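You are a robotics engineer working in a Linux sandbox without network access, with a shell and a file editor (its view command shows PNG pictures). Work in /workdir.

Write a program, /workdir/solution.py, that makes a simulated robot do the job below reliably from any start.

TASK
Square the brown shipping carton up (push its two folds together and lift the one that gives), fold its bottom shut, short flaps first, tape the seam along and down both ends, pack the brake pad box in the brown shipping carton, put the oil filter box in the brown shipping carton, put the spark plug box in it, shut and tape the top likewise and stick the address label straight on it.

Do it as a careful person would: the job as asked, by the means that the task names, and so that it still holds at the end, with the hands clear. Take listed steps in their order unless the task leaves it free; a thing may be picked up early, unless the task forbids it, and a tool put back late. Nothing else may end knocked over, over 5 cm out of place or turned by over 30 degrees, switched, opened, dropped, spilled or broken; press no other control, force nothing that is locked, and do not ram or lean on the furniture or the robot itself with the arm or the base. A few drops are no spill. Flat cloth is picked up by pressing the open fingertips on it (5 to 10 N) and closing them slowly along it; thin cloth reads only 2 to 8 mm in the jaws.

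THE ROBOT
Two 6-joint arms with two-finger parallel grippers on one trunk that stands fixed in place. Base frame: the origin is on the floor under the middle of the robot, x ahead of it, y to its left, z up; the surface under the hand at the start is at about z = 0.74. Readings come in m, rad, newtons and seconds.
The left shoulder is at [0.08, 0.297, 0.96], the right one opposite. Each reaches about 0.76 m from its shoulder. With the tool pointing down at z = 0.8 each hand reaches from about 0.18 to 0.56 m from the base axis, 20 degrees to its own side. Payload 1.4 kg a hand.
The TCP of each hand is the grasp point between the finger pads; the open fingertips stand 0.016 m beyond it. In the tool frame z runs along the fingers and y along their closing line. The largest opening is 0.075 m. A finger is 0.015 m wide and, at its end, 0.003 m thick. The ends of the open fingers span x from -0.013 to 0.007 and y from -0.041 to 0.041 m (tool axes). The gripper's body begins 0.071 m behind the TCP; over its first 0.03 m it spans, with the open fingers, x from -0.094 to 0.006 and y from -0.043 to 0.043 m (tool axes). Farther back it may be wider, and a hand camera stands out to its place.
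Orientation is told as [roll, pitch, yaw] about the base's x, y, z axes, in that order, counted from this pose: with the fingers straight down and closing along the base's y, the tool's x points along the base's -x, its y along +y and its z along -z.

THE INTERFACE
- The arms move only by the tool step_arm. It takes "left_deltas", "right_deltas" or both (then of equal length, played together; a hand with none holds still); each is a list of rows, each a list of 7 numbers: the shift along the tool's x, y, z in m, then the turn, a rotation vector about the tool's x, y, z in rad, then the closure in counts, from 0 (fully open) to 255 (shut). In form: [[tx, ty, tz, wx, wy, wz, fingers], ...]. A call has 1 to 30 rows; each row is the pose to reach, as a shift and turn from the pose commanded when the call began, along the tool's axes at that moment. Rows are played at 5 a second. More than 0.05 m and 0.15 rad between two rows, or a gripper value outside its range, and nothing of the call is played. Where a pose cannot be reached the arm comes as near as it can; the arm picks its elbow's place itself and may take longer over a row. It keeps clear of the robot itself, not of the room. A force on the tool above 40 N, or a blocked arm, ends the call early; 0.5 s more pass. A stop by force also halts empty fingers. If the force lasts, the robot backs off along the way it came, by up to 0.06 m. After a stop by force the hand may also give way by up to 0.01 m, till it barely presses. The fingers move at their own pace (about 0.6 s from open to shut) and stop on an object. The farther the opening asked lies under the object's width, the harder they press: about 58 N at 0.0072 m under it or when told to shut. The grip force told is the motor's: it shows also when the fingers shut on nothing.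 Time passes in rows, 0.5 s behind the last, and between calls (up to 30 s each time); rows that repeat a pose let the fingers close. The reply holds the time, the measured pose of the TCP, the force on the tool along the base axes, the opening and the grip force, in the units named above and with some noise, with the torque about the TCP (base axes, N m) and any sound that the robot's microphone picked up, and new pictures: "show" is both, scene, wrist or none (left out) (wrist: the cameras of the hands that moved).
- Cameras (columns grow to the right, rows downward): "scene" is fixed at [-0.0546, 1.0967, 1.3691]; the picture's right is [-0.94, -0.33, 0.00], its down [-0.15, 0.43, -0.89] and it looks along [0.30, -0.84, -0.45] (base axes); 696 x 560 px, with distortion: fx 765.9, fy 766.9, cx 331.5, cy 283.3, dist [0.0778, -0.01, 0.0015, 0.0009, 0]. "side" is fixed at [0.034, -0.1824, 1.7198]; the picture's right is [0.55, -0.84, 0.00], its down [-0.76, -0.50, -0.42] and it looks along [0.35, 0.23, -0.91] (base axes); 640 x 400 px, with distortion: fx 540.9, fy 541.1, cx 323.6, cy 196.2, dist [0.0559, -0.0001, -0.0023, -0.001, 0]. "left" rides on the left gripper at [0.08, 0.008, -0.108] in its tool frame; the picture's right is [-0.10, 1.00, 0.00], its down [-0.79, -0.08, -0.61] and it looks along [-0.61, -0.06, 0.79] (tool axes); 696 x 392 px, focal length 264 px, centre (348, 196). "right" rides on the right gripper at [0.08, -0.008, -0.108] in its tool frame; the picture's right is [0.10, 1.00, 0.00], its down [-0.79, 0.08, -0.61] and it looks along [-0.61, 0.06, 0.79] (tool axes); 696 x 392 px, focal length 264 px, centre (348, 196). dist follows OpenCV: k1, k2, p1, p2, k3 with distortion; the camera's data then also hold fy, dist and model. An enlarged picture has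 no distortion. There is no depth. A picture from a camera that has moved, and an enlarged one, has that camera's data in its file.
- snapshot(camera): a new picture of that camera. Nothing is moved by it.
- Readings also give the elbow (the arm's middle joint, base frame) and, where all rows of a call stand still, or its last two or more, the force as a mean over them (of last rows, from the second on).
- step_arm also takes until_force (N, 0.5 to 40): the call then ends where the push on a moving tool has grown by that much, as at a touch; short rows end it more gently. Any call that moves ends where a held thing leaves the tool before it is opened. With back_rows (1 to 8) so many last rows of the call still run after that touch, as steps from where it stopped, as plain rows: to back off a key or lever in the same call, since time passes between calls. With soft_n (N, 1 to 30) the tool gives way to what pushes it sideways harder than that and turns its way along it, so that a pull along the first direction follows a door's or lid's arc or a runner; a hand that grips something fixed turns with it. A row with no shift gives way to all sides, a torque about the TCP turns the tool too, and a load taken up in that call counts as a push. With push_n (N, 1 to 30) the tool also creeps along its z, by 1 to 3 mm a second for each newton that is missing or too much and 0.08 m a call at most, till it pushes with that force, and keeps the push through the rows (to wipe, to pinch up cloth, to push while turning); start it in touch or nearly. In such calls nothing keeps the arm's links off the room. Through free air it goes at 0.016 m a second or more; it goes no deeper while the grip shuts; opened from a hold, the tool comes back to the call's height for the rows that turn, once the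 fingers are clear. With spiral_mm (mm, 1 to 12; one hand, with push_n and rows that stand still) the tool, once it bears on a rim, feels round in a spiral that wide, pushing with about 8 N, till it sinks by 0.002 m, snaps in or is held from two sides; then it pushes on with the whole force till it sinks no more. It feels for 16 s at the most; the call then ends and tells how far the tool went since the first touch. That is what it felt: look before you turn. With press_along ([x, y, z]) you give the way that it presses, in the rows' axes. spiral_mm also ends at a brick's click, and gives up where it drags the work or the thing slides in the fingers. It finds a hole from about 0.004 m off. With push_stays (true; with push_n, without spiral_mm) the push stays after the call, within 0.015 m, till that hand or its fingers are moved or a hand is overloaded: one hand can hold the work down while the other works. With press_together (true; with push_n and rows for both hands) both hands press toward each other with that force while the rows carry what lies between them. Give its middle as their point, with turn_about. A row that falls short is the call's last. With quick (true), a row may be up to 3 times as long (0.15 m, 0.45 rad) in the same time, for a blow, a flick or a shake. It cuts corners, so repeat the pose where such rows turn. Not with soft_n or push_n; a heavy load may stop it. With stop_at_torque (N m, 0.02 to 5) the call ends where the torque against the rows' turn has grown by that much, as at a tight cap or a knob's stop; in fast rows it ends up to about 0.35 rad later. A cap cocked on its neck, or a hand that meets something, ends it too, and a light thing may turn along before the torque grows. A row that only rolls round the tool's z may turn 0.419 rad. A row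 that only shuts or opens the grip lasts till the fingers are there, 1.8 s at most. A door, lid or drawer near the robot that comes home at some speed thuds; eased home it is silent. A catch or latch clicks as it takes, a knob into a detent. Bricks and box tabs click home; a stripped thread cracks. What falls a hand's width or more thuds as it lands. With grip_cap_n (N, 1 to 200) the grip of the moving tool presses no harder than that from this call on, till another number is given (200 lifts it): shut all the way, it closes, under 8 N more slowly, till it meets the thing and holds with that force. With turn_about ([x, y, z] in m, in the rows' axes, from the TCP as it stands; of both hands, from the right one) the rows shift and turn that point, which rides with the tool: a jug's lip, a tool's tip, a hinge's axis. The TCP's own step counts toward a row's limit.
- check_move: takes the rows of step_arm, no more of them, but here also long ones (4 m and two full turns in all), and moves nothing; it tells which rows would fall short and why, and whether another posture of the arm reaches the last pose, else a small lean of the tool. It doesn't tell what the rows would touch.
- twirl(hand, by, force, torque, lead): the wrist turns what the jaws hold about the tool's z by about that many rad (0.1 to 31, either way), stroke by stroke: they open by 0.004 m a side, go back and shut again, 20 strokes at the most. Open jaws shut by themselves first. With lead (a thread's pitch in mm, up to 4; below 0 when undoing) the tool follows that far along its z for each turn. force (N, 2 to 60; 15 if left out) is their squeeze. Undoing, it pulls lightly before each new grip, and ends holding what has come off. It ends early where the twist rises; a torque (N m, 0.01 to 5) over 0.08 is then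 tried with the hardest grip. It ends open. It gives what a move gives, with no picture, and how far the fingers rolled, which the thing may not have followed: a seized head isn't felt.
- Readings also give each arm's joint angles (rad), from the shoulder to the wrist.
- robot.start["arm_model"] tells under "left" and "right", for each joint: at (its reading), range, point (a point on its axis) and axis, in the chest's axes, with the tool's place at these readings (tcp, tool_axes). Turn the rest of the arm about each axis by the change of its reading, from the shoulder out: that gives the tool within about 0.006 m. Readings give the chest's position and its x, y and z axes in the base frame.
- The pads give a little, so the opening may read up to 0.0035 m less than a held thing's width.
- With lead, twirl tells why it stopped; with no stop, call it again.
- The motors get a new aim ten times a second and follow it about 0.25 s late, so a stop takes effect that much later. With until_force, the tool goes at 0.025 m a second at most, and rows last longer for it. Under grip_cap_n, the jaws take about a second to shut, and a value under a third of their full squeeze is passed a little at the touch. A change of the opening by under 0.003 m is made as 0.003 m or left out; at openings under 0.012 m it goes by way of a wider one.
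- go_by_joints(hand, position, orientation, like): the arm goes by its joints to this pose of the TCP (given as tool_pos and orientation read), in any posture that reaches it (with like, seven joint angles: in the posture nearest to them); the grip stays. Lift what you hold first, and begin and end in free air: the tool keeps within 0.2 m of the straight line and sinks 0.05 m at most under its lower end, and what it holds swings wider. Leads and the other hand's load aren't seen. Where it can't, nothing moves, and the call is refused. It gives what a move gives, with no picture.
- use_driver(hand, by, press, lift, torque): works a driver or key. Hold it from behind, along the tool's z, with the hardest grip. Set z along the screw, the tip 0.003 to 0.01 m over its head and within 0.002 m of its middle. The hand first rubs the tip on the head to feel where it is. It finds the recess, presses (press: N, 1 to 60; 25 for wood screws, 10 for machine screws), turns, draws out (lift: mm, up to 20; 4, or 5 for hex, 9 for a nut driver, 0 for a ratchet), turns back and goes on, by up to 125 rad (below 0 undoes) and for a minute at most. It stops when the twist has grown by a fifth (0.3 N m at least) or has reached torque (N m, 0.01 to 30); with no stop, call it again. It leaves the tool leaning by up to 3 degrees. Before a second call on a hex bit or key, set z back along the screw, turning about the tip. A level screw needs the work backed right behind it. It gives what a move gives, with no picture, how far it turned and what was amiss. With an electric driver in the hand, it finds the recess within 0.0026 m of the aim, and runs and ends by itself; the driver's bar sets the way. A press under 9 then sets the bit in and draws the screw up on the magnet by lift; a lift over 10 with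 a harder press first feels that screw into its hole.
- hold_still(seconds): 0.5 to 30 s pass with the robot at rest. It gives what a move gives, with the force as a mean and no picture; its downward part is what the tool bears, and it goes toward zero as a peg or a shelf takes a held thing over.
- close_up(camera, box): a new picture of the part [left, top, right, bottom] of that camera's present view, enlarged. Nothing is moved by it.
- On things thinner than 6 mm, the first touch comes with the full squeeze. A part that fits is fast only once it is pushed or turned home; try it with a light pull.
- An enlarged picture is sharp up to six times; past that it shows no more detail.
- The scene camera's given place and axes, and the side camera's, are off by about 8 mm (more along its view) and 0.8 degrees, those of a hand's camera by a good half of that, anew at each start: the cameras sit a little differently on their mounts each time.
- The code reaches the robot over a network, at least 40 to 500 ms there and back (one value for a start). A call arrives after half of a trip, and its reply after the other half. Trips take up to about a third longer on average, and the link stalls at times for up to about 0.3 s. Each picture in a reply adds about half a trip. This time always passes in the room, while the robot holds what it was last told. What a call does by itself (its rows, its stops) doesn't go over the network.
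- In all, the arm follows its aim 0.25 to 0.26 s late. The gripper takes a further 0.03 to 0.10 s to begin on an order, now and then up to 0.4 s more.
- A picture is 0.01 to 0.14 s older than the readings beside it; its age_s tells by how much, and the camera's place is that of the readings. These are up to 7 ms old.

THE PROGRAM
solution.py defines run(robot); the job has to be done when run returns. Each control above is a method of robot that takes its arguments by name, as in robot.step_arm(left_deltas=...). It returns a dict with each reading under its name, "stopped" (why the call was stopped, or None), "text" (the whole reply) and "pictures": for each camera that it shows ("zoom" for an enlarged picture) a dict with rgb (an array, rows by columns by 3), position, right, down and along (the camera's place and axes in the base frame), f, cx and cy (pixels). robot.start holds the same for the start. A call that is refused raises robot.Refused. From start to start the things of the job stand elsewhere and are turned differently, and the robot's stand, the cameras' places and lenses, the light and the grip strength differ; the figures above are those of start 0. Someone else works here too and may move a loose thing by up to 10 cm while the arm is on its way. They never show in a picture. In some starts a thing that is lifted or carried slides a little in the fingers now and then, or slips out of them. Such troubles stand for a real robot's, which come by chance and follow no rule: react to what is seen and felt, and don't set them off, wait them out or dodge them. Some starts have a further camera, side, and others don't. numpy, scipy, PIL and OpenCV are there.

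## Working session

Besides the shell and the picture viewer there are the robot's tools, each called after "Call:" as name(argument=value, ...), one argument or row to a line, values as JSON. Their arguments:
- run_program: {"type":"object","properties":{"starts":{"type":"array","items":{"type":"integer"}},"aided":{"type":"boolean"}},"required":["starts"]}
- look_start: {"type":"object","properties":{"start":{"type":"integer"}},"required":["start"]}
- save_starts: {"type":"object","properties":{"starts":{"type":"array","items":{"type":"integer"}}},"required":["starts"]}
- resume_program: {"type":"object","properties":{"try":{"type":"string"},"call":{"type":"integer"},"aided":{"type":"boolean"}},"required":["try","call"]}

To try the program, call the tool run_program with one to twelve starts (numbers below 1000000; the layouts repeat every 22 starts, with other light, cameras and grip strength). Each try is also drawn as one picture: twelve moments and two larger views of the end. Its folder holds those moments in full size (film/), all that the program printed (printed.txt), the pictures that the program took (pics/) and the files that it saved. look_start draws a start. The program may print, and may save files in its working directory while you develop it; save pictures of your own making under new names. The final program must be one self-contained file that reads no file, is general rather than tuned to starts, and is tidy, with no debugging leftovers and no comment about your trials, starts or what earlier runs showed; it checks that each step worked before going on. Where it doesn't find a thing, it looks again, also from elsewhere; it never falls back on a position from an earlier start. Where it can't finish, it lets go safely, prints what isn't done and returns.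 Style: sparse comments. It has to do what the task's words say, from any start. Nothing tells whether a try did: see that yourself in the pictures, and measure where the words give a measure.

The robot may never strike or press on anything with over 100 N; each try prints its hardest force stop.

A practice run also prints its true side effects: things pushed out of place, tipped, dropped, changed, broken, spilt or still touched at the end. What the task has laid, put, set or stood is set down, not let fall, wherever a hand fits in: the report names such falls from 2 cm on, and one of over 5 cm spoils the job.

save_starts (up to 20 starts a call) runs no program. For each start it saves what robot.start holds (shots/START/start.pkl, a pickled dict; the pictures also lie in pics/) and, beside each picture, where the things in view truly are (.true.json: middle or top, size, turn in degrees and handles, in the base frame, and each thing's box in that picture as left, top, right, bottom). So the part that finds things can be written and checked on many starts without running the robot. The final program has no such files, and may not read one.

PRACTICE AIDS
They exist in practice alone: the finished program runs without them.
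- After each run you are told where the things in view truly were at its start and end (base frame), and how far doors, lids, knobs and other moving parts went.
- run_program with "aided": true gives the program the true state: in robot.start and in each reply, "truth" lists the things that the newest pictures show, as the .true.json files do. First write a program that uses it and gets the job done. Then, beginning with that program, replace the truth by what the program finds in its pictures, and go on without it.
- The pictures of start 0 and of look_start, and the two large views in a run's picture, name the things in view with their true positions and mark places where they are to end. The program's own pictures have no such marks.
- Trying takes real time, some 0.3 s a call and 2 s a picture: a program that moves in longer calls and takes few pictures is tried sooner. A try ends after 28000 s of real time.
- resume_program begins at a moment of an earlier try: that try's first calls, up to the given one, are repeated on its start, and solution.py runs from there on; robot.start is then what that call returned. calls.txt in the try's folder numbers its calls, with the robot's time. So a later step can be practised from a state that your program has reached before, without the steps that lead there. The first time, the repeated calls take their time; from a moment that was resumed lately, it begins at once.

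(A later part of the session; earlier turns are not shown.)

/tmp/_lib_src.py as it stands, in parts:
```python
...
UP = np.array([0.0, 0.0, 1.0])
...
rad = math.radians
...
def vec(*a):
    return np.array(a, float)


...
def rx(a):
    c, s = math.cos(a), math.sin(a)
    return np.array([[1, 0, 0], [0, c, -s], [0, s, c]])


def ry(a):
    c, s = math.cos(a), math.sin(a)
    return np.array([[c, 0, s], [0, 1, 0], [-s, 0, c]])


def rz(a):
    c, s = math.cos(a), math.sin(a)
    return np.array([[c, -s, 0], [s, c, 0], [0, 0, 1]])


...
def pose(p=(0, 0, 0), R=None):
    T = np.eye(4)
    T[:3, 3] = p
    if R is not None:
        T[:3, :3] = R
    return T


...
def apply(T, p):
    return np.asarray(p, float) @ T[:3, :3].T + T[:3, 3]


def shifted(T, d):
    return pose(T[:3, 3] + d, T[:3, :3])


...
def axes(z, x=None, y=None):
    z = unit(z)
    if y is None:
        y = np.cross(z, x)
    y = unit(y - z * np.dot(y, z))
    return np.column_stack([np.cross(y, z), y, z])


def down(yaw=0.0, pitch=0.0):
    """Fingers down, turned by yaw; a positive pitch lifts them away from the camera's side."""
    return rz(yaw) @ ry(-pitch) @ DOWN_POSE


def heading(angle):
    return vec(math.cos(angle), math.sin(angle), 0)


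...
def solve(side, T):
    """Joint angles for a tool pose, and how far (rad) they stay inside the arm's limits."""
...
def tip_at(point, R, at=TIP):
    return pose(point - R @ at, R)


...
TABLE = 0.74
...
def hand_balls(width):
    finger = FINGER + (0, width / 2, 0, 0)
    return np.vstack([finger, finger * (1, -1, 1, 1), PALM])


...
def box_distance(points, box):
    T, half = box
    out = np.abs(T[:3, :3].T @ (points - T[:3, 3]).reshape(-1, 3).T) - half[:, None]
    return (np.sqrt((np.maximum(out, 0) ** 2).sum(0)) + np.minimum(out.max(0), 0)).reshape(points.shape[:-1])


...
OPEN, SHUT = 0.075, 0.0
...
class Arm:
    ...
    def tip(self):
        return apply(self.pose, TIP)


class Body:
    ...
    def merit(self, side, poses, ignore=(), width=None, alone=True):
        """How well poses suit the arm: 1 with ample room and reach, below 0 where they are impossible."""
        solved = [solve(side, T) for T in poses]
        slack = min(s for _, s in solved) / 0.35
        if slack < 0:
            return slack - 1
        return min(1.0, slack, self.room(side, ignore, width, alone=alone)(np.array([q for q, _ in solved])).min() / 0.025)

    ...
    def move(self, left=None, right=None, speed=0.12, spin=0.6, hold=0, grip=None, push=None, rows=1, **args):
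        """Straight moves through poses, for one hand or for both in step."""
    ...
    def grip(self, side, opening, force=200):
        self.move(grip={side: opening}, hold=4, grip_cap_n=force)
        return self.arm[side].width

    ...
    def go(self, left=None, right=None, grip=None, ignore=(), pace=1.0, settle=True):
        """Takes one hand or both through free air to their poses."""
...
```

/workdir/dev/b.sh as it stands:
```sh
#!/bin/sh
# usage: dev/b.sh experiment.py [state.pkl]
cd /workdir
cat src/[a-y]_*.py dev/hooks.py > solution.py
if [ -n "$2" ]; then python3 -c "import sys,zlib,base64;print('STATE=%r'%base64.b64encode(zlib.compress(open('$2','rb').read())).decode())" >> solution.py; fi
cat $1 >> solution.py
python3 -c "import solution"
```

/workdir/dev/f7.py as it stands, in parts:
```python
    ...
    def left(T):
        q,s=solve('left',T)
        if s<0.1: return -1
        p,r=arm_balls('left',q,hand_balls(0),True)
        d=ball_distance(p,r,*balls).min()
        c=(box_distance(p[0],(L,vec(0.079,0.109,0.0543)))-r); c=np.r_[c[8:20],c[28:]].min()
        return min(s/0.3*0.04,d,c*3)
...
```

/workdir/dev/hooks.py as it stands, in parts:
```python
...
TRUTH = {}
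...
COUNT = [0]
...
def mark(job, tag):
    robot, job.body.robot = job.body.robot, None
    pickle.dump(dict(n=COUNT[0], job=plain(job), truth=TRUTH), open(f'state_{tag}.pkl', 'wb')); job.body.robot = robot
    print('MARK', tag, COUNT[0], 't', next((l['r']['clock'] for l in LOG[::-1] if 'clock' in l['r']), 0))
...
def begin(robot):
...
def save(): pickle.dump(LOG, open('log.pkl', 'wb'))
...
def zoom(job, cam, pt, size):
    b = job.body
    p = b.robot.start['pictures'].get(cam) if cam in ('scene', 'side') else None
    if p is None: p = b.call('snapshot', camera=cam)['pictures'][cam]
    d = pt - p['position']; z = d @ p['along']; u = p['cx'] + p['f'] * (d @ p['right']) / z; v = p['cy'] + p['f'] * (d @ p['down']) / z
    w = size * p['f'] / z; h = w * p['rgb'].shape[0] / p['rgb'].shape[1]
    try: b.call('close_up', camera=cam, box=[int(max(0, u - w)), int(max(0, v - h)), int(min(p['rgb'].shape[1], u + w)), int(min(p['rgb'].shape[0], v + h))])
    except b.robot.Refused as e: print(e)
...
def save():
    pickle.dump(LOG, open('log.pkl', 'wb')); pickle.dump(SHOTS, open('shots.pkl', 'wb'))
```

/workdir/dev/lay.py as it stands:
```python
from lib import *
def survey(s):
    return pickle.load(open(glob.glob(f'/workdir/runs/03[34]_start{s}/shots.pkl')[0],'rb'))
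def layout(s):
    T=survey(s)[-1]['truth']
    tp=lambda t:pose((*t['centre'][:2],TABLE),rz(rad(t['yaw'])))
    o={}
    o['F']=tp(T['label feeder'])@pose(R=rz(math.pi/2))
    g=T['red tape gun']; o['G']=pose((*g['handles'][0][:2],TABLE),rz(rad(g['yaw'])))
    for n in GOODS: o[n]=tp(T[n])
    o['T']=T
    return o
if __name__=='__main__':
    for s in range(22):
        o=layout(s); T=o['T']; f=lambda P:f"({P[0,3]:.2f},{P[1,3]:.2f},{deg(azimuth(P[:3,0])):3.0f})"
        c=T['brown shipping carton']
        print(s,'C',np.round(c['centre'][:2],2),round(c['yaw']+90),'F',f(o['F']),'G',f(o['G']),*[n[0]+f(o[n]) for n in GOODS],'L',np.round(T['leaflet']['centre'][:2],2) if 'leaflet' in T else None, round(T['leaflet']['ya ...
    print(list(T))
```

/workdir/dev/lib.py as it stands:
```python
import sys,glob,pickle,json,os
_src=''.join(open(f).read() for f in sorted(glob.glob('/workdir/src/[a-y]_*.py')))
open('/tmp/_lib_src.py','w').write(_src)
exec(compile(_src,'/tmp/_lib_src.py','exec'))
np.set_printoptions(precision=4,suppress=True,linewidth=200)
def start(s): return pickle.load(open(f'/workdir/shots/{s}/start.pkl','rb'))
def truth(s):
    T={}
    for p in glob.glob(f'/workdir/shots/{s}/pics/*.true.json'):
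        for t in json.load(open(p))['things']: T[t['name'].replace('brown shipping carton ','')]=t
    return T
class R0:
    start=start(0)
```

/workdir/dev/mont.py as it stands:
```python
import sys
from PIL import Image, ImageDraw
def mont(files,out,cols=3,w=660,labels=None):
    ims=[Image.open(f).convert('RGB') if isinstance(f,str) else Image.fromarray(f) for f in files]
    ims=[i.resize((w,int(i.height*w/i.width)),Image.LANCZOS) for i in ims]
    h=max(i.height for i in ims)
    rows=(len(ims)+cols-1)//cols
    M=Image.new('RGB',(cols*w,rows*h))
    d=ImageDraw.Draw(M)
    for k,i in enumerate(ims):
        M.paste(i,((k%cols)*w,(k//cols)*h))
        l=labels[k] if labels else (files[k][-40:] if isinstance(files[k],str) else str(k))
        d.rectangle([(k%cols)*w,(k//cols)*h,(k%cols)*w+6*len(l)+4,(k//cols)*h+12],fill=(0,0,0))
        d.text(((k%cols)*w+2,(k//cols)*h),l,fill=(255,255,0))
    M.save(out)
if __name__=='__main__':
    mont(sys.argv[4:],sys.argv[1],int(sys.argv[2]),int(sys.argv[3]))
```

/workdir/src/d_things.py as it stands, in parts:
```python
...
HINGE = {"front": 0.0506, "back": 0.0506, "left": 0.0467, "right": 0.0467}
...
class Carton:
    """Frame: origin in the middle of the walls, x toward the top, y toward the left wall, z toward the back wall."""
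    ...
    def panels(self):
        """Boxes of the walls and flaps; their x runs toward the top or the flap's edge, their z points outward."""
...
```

Call:
run_program(
  starts=[13],
  aided=true,
)

```text
start 13: the program ran to its end; ended at 28 s after 23 calls; force stops 0; side effects: order label is still touched; picture: runs/036_start13/film.png
truly, at the start (base frame, m): brown shipping carton middle [0.36, -0.004, 0.742], turned -79.0 degrees; brake pad box middle [0.609, 0.14, 0.754], turned 154.0 degrees; brown shipping carton inside top [0.316, -0.013, 0.818], turned -79.0 degrees; oil filter box middle [0.461, 0.182, 0.761], turned 164.0 degrees; spark plug box middle [0.383, 0.281, 0.752], turned 52.0 degrees; address label middle [0.421, -0.406, 0.815], turned -84.0 degrees; brown shipping carton back bottom flap middle [0.3, -0.168, 0.751], turned to 0.0 degrees (shut 90.0, open 0.0); brown shipping carton back wall middle [0.387, -0.152, 0.751], turned to 178.0 degrees (shut 90.0, open 0.0); brown shipping carton right bottom flap middle [0.31, -0.197, 0.744], turned to -0.0 degrees (shut 90.0, open 0.0); brown shipping carton right wall middle [0.393, -0.181, 0.744], turned to 2.0 degrees (shut 90.0, open 0.0); brown shipping carton front bottom flap middle [0.272, -0.021, 0.742], turned to 0.0 degrees (shut 90.0, open 0.0); brown shipping carton left bottom flap middle [0.271, 0.009, 0.748], turned to 0.0 degrees (shut 90.0, open 0.0); brown shipping carton left wall middle [0.354, 0.025, 0.748], turned to 2.0 degrees (shut 90.0, open 0.0); brown shipping carton back top flap middle [0.475, -0.135, 0.751], turned to 0.0 degrees (shut 90.0, open 0.0); brown shipping carton left top flap middle [0.437, 0.041, 0.748], turned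 to 0.0 degrees (shut 90.0, open 0.0); brown shipping carton right top flap middle [0.477, -0.165, 0.744], turned to -0.0 degrees (shut 90.0, open 0.0)
truly, at the end (base frame, m): brown shipping carton middle [0.36, -0.004, 0.742], turned -79.0 degrees; brake pad box middle [0.609, 0.14, 0.754], turned 154.0 degrees; brown shipping carton inside top [0.316, -0.013, 0.818], turned -79.0 degrees; oil filter box middle [0.461, 0.182, 0.761], turned 164.0 degrees; spark plug box middle [0.383, 0.281, 0.752], turned 52.0 degrees; address label middle [0.352, -0.412, 0.849], turned -85.0 degrees; label feeder middle [0.447, -0.403, 0.777], turned -84.0 degrees; brown shipping carton right bottom flap middle [0.31, -0.197, 0.744], turned to -0.0 degrees (shut 90.0, open 0.0); brown shipping carton back bottom flap middle [0.3, -0.168, 0.751], turned to 0.0 degrees (shut 90.0, open 0.0); red tape gun middle [0.486, -0.574, 0.769], turned 1.0 degrees; brown shipping carton right wall middle [0.393, -0.181, 0.744], turned to 2.0 degrees (shut 90.0, open 0.0); brown shipping carton back wall middle [0.387, -0.152, 0.751], turned to 178.0 degrees (shut 90.0, open 0.0); brown shipping carton right top flap middle [0.477, -0.165, 0.744], turned to -0.0 degrees (shut 90.0, open 0.0); brown shipping carton back top flap middle [0.475, -0.135, 0.751], turned to 0.0 degrees (shut 90.0, open 0.0); brown shipping carton front bottom flap middle [0.272, -0.021, 0.742], turned to 0.0 degrees (shut 90.0, open 0.0); brown shipping carton left bottom flap middle [0.271, 0.009, 0.748], turned to 0.0 degrees (shut 90.0, open 0.0)
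truly, parts that move: brown shipping carton back bottom flap turns from 90 (shut) to 0 (open) degrees: 0 at the start, 0 to 0 on the way, 0 at the end; brown shipping carton back wall turns from 90 (shut) to 0 (open) degrees: 178 at the start, 178 to 178 on the way, 178 at the end; brown shipping carton right bottom flap turns from 90 (shut) to 0 (open) degrees: -0 at the start, -0 to -0 on the way, -0 at the end; brown shipping carton right wall turns from 90 (shut) to 0 (open) degrees: 2 at the start, 2 to 2 on the way, 2 at the end; brown shipping carton front bottom flap turns from 90 (shut) to 0 (open) degrees: 0 at the start, 0 to 0 on the way, 0 at the end; brown shipping carton left bottom flap turns from 90 (shut) to 0 (open) degrees: 0 at the start, 0 to 0 on the way, 0 at the end; brown shipping carton left wall turns from 90 (shut) to 0 (open) degrees: 2 at the start, 2 to 2 on the way, 2 at the end; brown shipping carton back top flap turns from 90 (shut) to 0 (open) degrees: 0 at the start, 0 to 0 on the way, 0 at the end
1 0.7066490137131305
10 near {'centre': [0.421, -0.406, 0.815], 'size': [0.076, 0.114, 0.0], 'yaw': -84.0, 'tilt': 0, 'foot_top_z': [0.814, 0.816]} tip [ 0.358 -0.413  0.813] [ 0.1  1.5 -3.8] 0.0251
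11 at {'centre': [0.421, -0.406, 0.815], 'size': [0.076, 0.114, 0.0], 'yaw': -84.0, 'tilt': 0, 'foot_top_z': [0.814, 0.816]} tip [ 0.379 -0.412  0.812] [-2.2 -0.4  3.4] 0.0251
13 shut {'centre': [0.423, -0.406, 0.823], 'size': [0.076, 0.114, 0.0], 'yaw': -84.0, 'tilt': 0, 'foot_top_z': [0.815, 0.832]} tip [ 0.382 -0.413  0.822] [-5.7  0.1  4.3] 0.0004
MARK shut 14 t 16.9
16 pull 0.03 {'centre': [0.401, -0.403, 0.827], 'size': [0.076, 0.114, 0.0], 'yaw': -85.0, 'tilt': 9, 'foot_top_z': [0.815, 0.839]} tip [ 0.36 -0.41  0.83] [ 3.1  0.2 -4. ] 0.0004
18 pull 0.06 {'centre': [0.381, -0.406, 0.836], 'size': [0.076, 0.114, 0.0], 'yaw': -85.0, 'tilt': 22, 'foot_top_z': [0.815, 0.857]} tip [ 0.342 -0.413  0.849] [ 3.  -1.2 -4. ] 0.0004
20 pull 0.1 {'centre': [0.352, -0.413, 0.849], 'size': [0.076, 0.114, 0.0], 'yaw': -85.0, 'tilt': 39, 'foot_top_z': [0.815, 0.882]} tip [ 0.32  -0.418  0.874] [ 1.8  2.4 -3. ] 0.0004
MARK pulled 21 t 23.9
23 later {'centre': [0.352, -0.412, 0.849], 'size': [0.076, 0.114, 0.0], 'yaw': -85.0, 'tilt': 39, 'foot_top_z': [0.815, 0.882]} tip [ 0.319 -0.418  0.874] [ 1.7  0.9 -3.4] 0.0004
```

```bash
cd /workdir && ls runs/036_start13/pics/*.png && python3 dev/mont.py /tmp/m.png 3 520 $(ls runs/036_start13/pics/*.png | tail -8)
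```

```text
runs/036_start13/pics/000_left.png
runs/036_start13/pics/000_right.png
runs/036_start13/pics/000_scene.png
runs/036_start13/pics/000_side.png
runs/036_start13/pics/003_scene.png
runs/036_start13/pics/004_right.png
runs/036_start13/pics/011_right.png
runs/036_start13/pics/014_zoom.png
runs/036_start13/pics/016_zoom.png
runs/036_start13/pics/018_zoom.png
runs/036_start13/pics/021_zoom.png
runs/036_start13/pics/023_zoom.png
runs/036_start13/pics/024_right.png
runs/036_start13/pics/027_zoom.png
```

View /tmp/m.png

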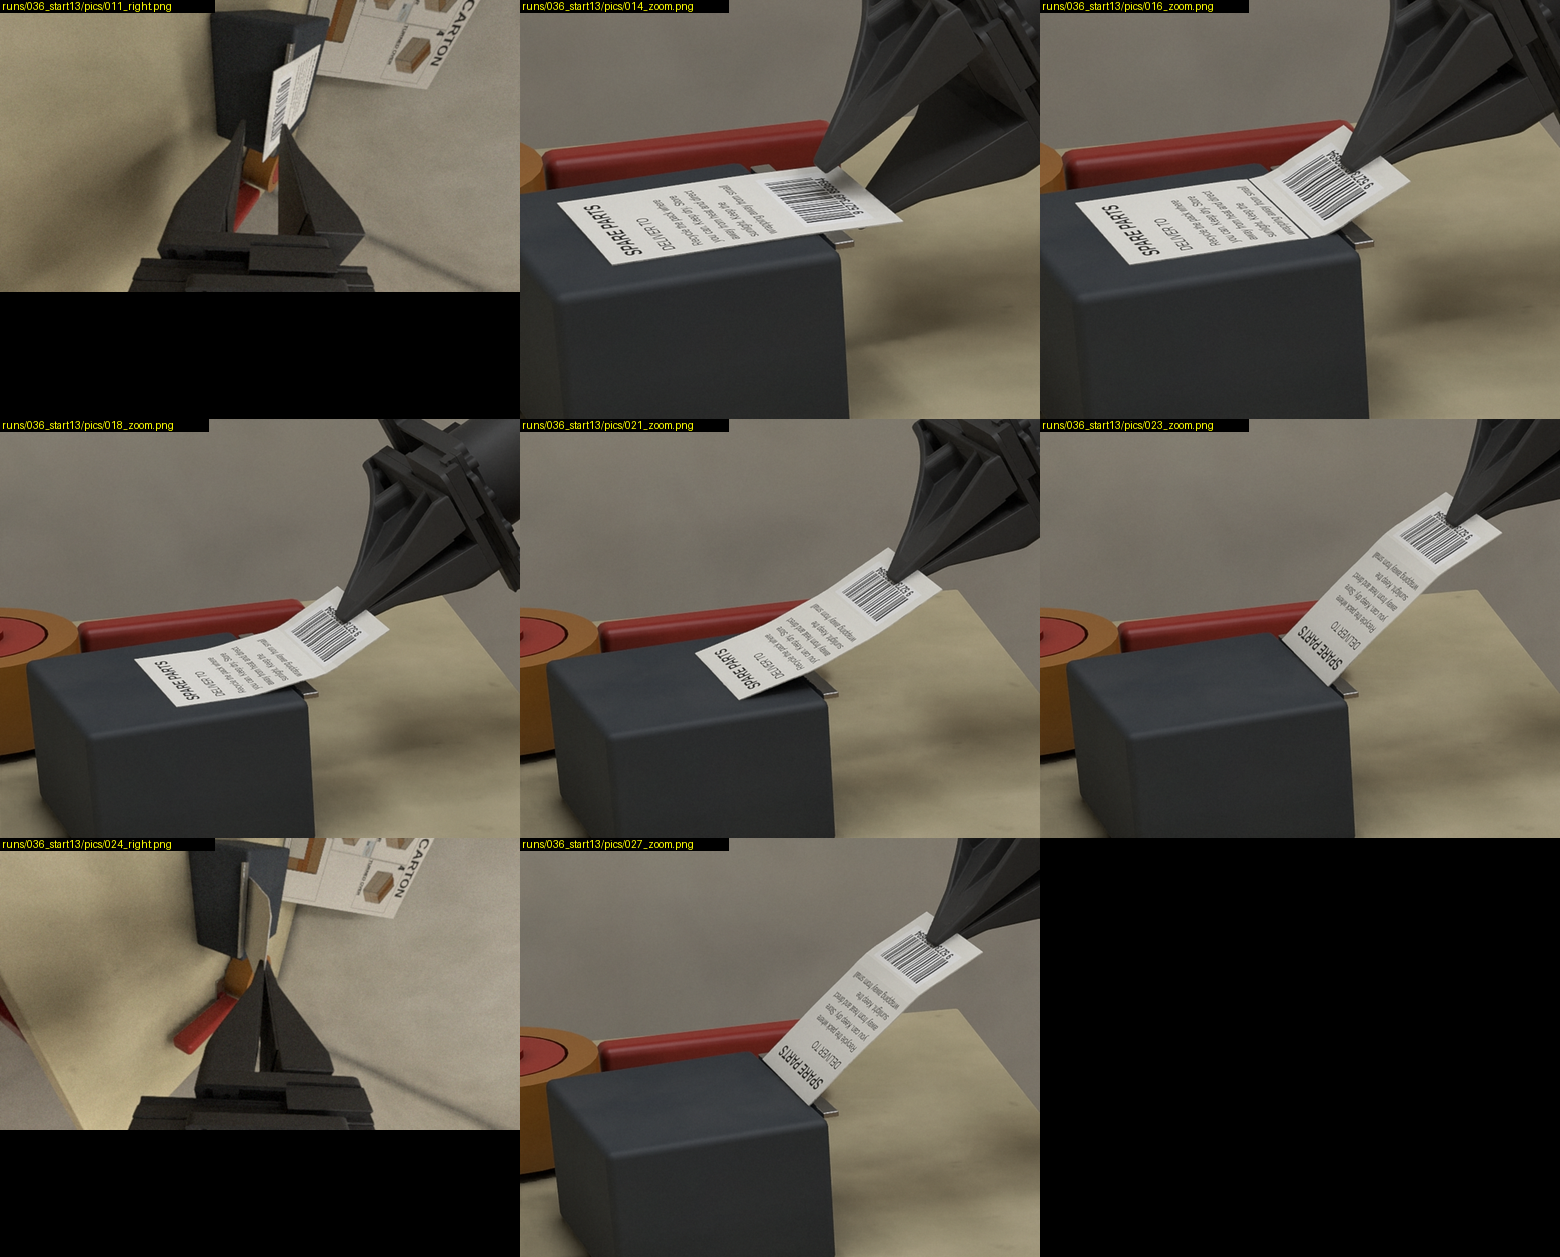

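```bash
cd /workdir && cat > dev/x13.py <<'EOF'
def lab(job, tag):
    t = TRUTH['address label']; a = job.body.right
    print(COUNT[0], tag, t['centre'], t['yaw'], t['tilt'], t['foot_top_z'], 'tip', a.tip.round(3), a.force, a.width)
def run(robot):
    job = begin(robot); body = job.body
    try:
        az = rad(60); d = heading(az); top = 0.753
        z = d * math.cos(rad(38)) - UP * math.sin(rad(38)); R = axes(z, y=UP)
        p = vec(0.35, -0.15, top); at = p + 0.04 * d
        body.move(right=shifted(body.right.aim, 0.05 * UP))
        body.go(right=tip_at(p - 0.03 * d + 0.13 * UP, R)); zoom(job, 'scene', at + 0.07 * UP, 0.13); lab(job, 'over')
        for back, h in ((0.03, 0.08), (0.025, 0.06), (0.012, 0.04), (0.004, 0.022), (0.0, 0.010)):
            body.move(right=tip_at(p - (0.03 - back) * d + h * UP, R), speed=0.03, hold=1); lab(job, f'h {h}')
            if h in (0.06, 0.022, 0.01): zoom(job, 'scene', at, 0.1)
        c = vec(*TRUTH['address label']['centre'])
        RL = rx(rad(-25)) @ down(rad(-30), rad(10))
        for k in (0.038, 0.0):
            q = vec(*(c + k * d)[:2], top)
            if k: body.go(left=tip_at(q + 0.03 * UP, RL), grip={'left': SHUT})
            else: body.move(left=tip_at(q + 0.02 * UP, RL))
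            body.move(left=tip_at(q, RL), push={'left': -5 * UP}, speed=0.03, hold=2); lab(job, f'pressed {k}')
            if k: body.move(left=tip_at(q + 0.02 * UP, RL), push={'left': 0 * UP})
        zoom(job, 'scene', at, 0.1); mark(job, 'pressed')
        body.grip('right', 0.012); lab(job, 'open'); zoom(job, 'scene', at, 0.1)
        body.move(right=shifted(body.right.aim, -0.03 * d + 0.005 * UP), speed=0.03, hold=1); lab(job, 'away'); zoom(job, 'scene', at, 0.1)
        body.move(left=shifted(body.left.aim, 0.05 * UP), push={'left': 0 * UP}, hold=2); lab(job, 'free'); zoom(job, 'scene', at, 0.1)
    finally: save()
EOF
sh dev/b.sh dev/x13.py runs/036_start13/state_pulled.pkl; grep -n "" runs/036_start13/calls.txt | sed -n '22,28p' | cut -c1-100
```

```text
22:22 27.2 s hold_still
23:23 27.4 s close_up
```

Call:
resume_program(
  try="runs/036_start13",
  call=21,
  aided=true,
)

```text
start 13: the program ran to its end; ended at 62 s after 33 calls; force stops 0; side effects: none; picture: runs/037_start13/film.png
truly, at the start (base frame, m): brown shipping carton middle [0.36, -0.004, 0.742], turned -79.0 degrees; brake pad box middle [0.609, 0.14, 0.754], turned 154.0 degrees; brown shipping carton inside top [0.316, -0.013, 0.818], turned -79.0 degrees; oil filter box middle [0.461, 0.182, 0.761], turned 164.0 degrees; spark plug box middle [0.383, 0.281, 0.752], turned 52.0 degrees; address label middle [0.421, -0.406, 0.815], turned -84.0 degrees; brown shipping carton back bottom flap middle [0.3, -0.168, 0.751], turned to 0.0 degrees (shut 90.0, open 0.0); brown shipping carton back wall middle [0.387, -0.152, 0.751], turned to 178.0 degrees (shut 90.0, open 0.0); brown shipping carton right bottom flap middle [0.31, -0.197, 0.744], turned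 to -0.0 degrees (shut 90.0, open 0.0); brown shipping carton right wall middle [0.393, -0.181, 0.744], turned to 2.0 degrees (shut 90.0, open 0.0); brown shipping carton front bottom flap middle [0.272, -0.021, 0.742], turned to 0.0 degrees (shut 90.0, open 0.0); brown shipping carton left bottom flap middle [0.271, 0.009, 0.748], turned to 0.0 degrees (shut 90.0, open 0.0); brown shipping carton left wall middle [0.354, 0.025, 0.748], turned to 2.0 degrees (shut 90.0, open 0.0); brown shipping carton back top flap middle [0.475, -0.135, 0.751], turned to 0.0 degrees (shut 90.0, open 0.0); brown shipping carton left top flap middle [0.437, 0.041, 0.748], turned to 0.0 degrees (shut 90.0, open 0.0); brown shipping carton right top flap middle [0.477, -0.165, 0.744], turned to -0.0 degrees (shut 90.0, open 0.0)
truly, at the end (base frame, m): brown shipping carton middle [0.359, -0.008, 0.742], turned -80.0 degrees; brake pad box middle [0.609, 0.14, 0.754], turned 154.0 degrees; brown shipping carton inside top [0.315, -0.016, 0.818], turned -80.0 degrees; oil filter box middle [0.461, 0.182, 0.761], turned 164.0 degrees; spark plug box middle [0.383, 0.281, 0.752], turned 52.0 degrees; address label middle [0.349, -0.138, 0.754], turned -32.0 degrees; brown shipping carton right bottom flap middle [0.307, -0.2, 0.744], turned to 0.0 degrees (shut 90.0, open 0.0); brown shipping carton back bottom flap middle [0.298, -0.171, 0.751], turned to 0.1 degrees (shut 90.0, open 0.0); brown shipping carton back wall middle [0.386, -0.155, 0.751], turned to 178.0 degrees (shut 90.0, open 0.0); brown shipping carton right wall middle [0.391, -0.185, 0.744], turned to 2.0 degrees (shut 90.0, open 0.0); brown shipping carton back top flap middle [0.473, -0.14, 0.751], turned to 0.0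 degrees (shut 90.0, open 0.0); brown shipping carton front bottom flap middle [0.272, -0.023, 0.742], turned to 0.0 degrees (shut 90.0, open 0.0); brown shipping carton right top flap middle [0.475, -0.17, 0.744], turned to -0.0 degrees (shut 90.0, open 0.0); brown shipping carton left wall middle [0.354, 0.022, 0.748], turned to 2.0 degrees (shut 90.0, open 0.0); brown shipping carton left bottom flap middle [0.27, 0.007, 0.748], turned to 0.0 degrees (shut 90.0, open 0.0); brown shipping carton front top flap middle [0.447, 0.008, 0.742], turned to 0.0 degrees (shut 90.0, open 0.0)
truly, parts that move: brown shipping carton back bottom flap turns from 90 (shut) to 0 (open) degrees: 0 at the start, 0 to 0.1 on the way, 0.1 at the end; brown shipping carton back wall turns from 90 (shut) to 0 (open) degrees: 178 at the start, 178 to 178 on the way, 178 at the end; brown shipping carton right bottom flap turns from 90 (shut) to 0 (open) degrees: -0 at the start, -0 to -0 on the way, 0 at the end; brown shipping carton right wall turns from 90 (shut) to 0 (open) degrees: 2 at the start, 2 to 2 on the way, 2 at the end; brown shipping carton front bottom flap turns from 90 (shut) to 0 (open) degrees: 0 at the start, 0 to 0 on the way, 0 at the end; brown shipping carton left bottom flap turns from 90 (shut) to 0 (open) degrees: 0 at the start, 0 to 0 on the way, 0 at the end; brown shipping carton left wall turns from 90 (shut) to 0 (open) degrees: 2 at the start, 2 to 2 on the way, 2 at the end; brown shipping carton back top flap turns from 90 (shut) to 0 (open) degrees: 0 at the start, 0 to 0 on the way, 0 at the end
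26 over [0.347, -0.151, 0.851] -31.0 50 [0.809, 0.893] tip [ 0.336 -0.176  0.882] [ 0.4  0.4 -3.1] 0.0004
27 h 0.08 [0.361, -0.127, 0.799] -32.0 50 [0.758, 0.841] tip [ 0.349 -0.151  0.83 ] [ 0.6 -2.   3.4] 0.0004
28 h 0.06 [0.359, -0.122, 0.787] -31.0 38 [0.753, 0.821] tip [ 0.344 -0.154  0.81 ] [0.2 0.8 3. ] 0.0004
31 h 0.04 [0.356, -0.129, 0.777] -31.0 24 [0.753, 0.801] tip [ 0.338 -0.166  0.79 ] [-0.4  1.1  2.7] 0.0004
32 h 0.022 [0.352, -0.133, 0.767] -31.0 5 [0.753, 0.782] tip [ 0.333 -0.171  0.772] [1.2 1.  3. ] 0.0004
35 h 0.01 [0.351, -0.135, 0.764] -31.0 2 [0.752, 0.776] tip [ 0.332 -0.173  0.766] [-0.5 -0.4  4.4] 0.0004
40 pressed 0.038 [0.351, -0.135, 0.764] -31.0 0 [0.753, 0.776] tip [ 0.332 -0.173  0.766] [0.1 0.5 4.5] 0.0004
43 pressed 0.0 [0.351, -0.135, 0.764] -31.0 0 [0.752, 0.776] tip [ 0.332 -0.173  0.766] [0.2 0.  4.6] 0.0004
MARK pressed 45 t 53.0
46 open [0.351, -0.137, 0.761] -32.0 2 [0.75, 0.772] tip [ 0.332 -0.172  0.766] [ 0.8  0.3 -0.2] 0.0122
49 away [0.349, -0.139, 0.753] -32.0 2 [0.75, 0.755] tip [ 0.318 -0.202  0.767] [ 2.6  1.2 -4.6] 0.0122
52 free [0.349, -0.138, 0.754] -32.0 0 [0.753, 0.755] tip [ 0.318 -0.202  0.767] [ 3.6  1.2 -5.1] 0.0122
```

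```bash
cd /workdir && python3 dev/mont.py /tmp/m.png 4 400 $(ls runs/037_start13/pics/*zoom.png | tail -8)
```

```text
(no output)
```

View /tmp/m.png

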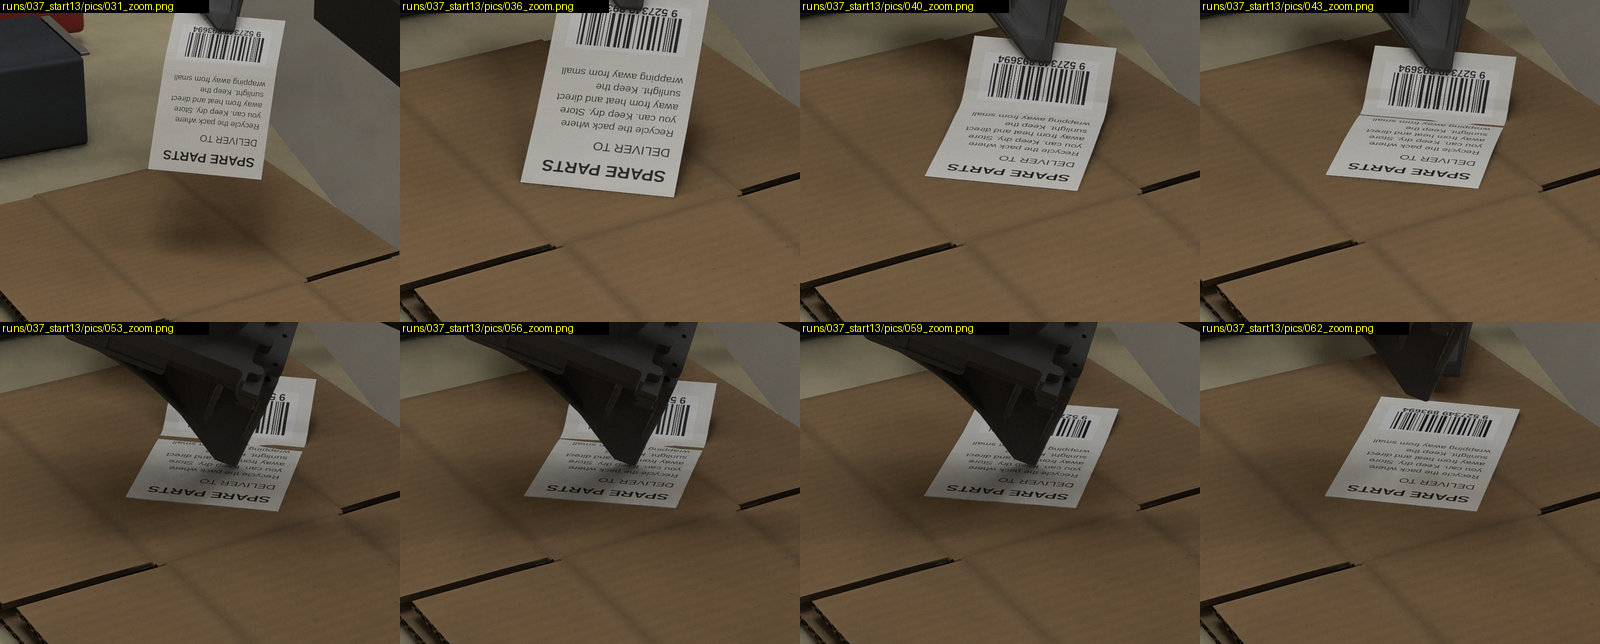

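```bash
cd /workdir
cd dev && cat > f10.py <<'EOF'
from lay import *
b=Body(R0)
def lab(L,az,pitch,flip,h,back):
    d=L[:3,:3]@heading(az); z=d*math.cos(rad(pitch))-UP*math.sin(rad(pitch))
    return tip_at(apply(L,(0,0,0.0543+h))-back*d,axes(z,y=flip*UP))
for x,y,yaw in ((0.44,-0.06,55),(0.38,-0.06,55),(0.5,-0.04,55),(0.4,0.02,0),(0.5,0.02,0),(0.44,-0.06,20),(0.44,-0.06,70)):
    L=pose((x,y,TABLE+0.054),rz(rad(yaw))); o=f'{x} {y} {yaw}: '
    for az in (90,-90,0):
        for pitch in (30,40,50):
            o+=f" az{az}p{pitch}:"+','.join(f"{b.merit('right',[lab(L,rad(az),pitch,f,0.09,0.01),lab(L,rad(az),pitch,f,0.018,0.04),lab(L,rad(az),pitch,f,0.02,0.07)],width=0.01):.1f}" for f in (1,-1))
    print(o)
# packing clearance
def carton(spread):
    c=Carton(pose((0.42,0.02,TABLE+0.054),ry(-math.pi/2)),math.pi/2)
    for w in HINGE: c.flaps[w,'bottom']=math.pi/2
    for w in ('left','right'): c.flaps[w,'top']=-rad(spread)
    return c
L=pose((0.42,0.02,TABLE+0.054-0.0467))
for spread in (15,30,45):
    P={k:v for k,v in carton(spread).panels().items() if 'bottom' not in k}
    print('spread',spread)
    for pitch in (-25,-15,0,15,25):
        o=f' p{pitch:3d} '
        for u in (-0.055,-0.04,-0.02,0,0.02,0.04,0.055):
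            m=[]
            for z in (0.012,0.05,0.09):
                T=L@tip_at(vec(0,u,z),down(rad(-90),rad(pitch))); B=hand_balls(0.05)
                m.append(min((box_distance(apply(T,B[:,:3]),P[k])-B[:,3]).min() for k in P if 'left' in k or 'right' in k))
            o+=f"{u:6.3f}:"+'/'.join(f'{1000*a:.0f}' for a in m)+' '
        print(o, round(solve('left',T)[1],2))
EOF
python3 f10.py
```

```text
0.44 -0.06 55:  az90p30:-5.4,-3.5 az90p40:-4.8,-3.1 az90p50:-4.1,-2.8 az-90p30:-4.0,0.9 az-90p40:-4.0,1.0 az-90p50:-4.0,0.8 az0p30:1.0,0.4 az0p40:1.0,0.3 az0p50:1.0,0.2
0.38 -0.06 55:  az90p30:-3.4,-3.2 az90p40:-2.9,-2.4 az90p50:-2.6,-1.9 az-90p30:-3.4,0.6 az-90p40:-3.8,0.9 az-90p50:-4.1,0.8 az0p30:0.8,0.2 az0p40:1.0,0.5 az0p50:1.0,0.5
0.5 -0.04 55:  az90p30:-7.6,-5.6 az90p40:-6.9,-4.9 az90p50:-6.2,-4.2 az-90p30:-3.9,0.6 az-90p40:-4.1,0.2 az-90p50:-3.9,-1.2 az0p30:1.0,0.4 az0p40:1.0,0.2 az0p50:1.0,0.1
0.4 0.02 0:  az90p30:1.0,-2.5 az90p40:1.0,-2.6 az90p50:1.0,-2.6 az-90p30:-6.2,-7.6 az-90p40:-5.4,-6.9 az-90p50:-4.6,-6.1 az0p30:-2.2,1.0 az0p40:-2.3,1.0 az0p50:-2.3,1.0
0.5 0.02 0:  az90p30:1.0,-2.9 az90p40:0.8,-2.9 az90p50:0.1,-2.9 az-90p30:-7.9,-9.7 az-90p40:-7.2,-9.0 az-90p50:-6.4,-8.2 az0p30:-1.3,1.0 az0p40:-1.5,1.0 az0p50:-1.6,1.0
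0.44 -0.06 20:  az90p30:-1.8,-3.1 az90p40:-1.1,-3.5 az90p50:-1.1,-3.8 az-90p30:-3.3,-4.3 az-90p40:-2.7,-3.7 az-90p50:-2.3,-3.1 az0p30:0.6,1.0 az0p40:1.0,1.0 az0p50:0.9,1.0
0.44 -0.06 70:  az90p30:-6.7,-5.1 az90p40:-6.0,-4.4 az90p50:-5.2,-3.6 az-90p30:-3.3,1.0 az-90p40:-3.2,1.0 az-90p50:-3.1,1.0 az0p30:1.0,-1.7 az0p40:1.0,-1.9 az0p50:1.0,-1.9
spread 15
 p-25 -0.055:-10/-12/-14 -0.040:-13/-23/-9 -0.020:-33/-25/-6  0.000:-26/-14/-12  0.020:-16/-7/3  0.040:3/12/22  0.055:18/27/37  -0.1
 p-15 -0.055:-21/-31/-7 -0.040:-32/-23/-7 -0.020:-13/-11/-11  0.000:-16/-6/8  0.020:4/13/26  0.040:6/22/44  0.055:-8/13/43  0.16
 p  0 -0.055:-13/-8/-1 -0.040:-15/-12/-4 -0.020:-7/3/14  0.000:4/14/33  0.020:-16/-3/32  0.040:-19/-9/30  0.055:-10/-3/33  0.43
 p 15 -0.055:-12/-2/17 -0.040:3/12/26 -0.020:-14/-5/12  0.000:-20/-24/3  0.020:-7/-11/6  0.040:-7/-1/18  0.055:-9/3/30  0.66
 p 25 -0.055:-2/8/18 -0.040:-17/-7/3 -0.020:-18/-26/-15  0.000:-2/-10/-15  0.020:-3/-9/4  0.040:-3/-9/24  0.055:-8/-0/22  0.8
spread 30
 p-25 -0.055:-10/-27/-14 -0.040:-23/-28/-7 -0.020:-30/-11/-13  0.000:-12/-16/4  0.020:-16/2/22  0.040:3/19/39  0.055:18/32/44  -0.1
 p-15 -0.055:-31/-17/-4 -0.040:-23/-11/-13 -0.020:-7/-12/4  0.000:-11/1/21  0.020:7/19/39  0.040:21/37/56  0.055:8/30/43  0.16
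 p  0 -0.055:-14/-10/4 -0.040:-15/-5/15 -0.020:-6/13/33  0.000:13/30/50  0.020:-3/16/46  0.040:-20/2/39  0.055:-20/-3/37  0.43
 p 15 -0.055:-7/12/34 -0.040:6/25/46 -0.020:-9/10/30  0.000:-27/-8/17  0.020:-10/-25/10  0.040:-2/-11/14  0.055:-6/4/22  0.66
 p 25 -0.055:-2/15/35 -0.040:-17/2/22 -0.020:-19/-16/4  0.000:-8/-21/-11  0.020:-11/-10/-8  0.040:-8/-9/8  0.055:-1/-1/22  0.8
spread 45
 p-25 -0.055:-29/-23/-8 -0.040:-29/-16/-10 -0.020:-25/-15/-1  0.000:-11/-11/13  0.020:-16/4/27  0.040:3/21/41  0.055:18/34/44  -0.1
 p-15 -0.055:-26/-11/-7 -0.040:-15/-15/4 -0.020:-14/-10/18  0.000:-10/4/32  0.020:8/19/46  0.040:24/37/58  0.055:23/43/43  0.16
 p  0 -0.055:-11/-5/24 -0.040:-11/6/34 -0.020:-6/20/48  0.000:13/34/62  0.020:8/35/65  0.040:-6/21/55  0.055:-17/13/42  0.43
 p 15 -0.055:-1/25/44 -0.040:9/36/59 -0.020:-5/22/50  0.000:-19/7/36  0.020:-20/-7/25  0.040:-8/-18/22  0.055:-3/-9/24  0.66
 p 25 -0.055:-2/19/45 -0.040:-17/8/36 -0.020:-21/-6/22  0.000:-7/-20/8  0.020:-3/-19/-1  0.040:-5/-7/5  0.055:-9/1/15  0.8
```

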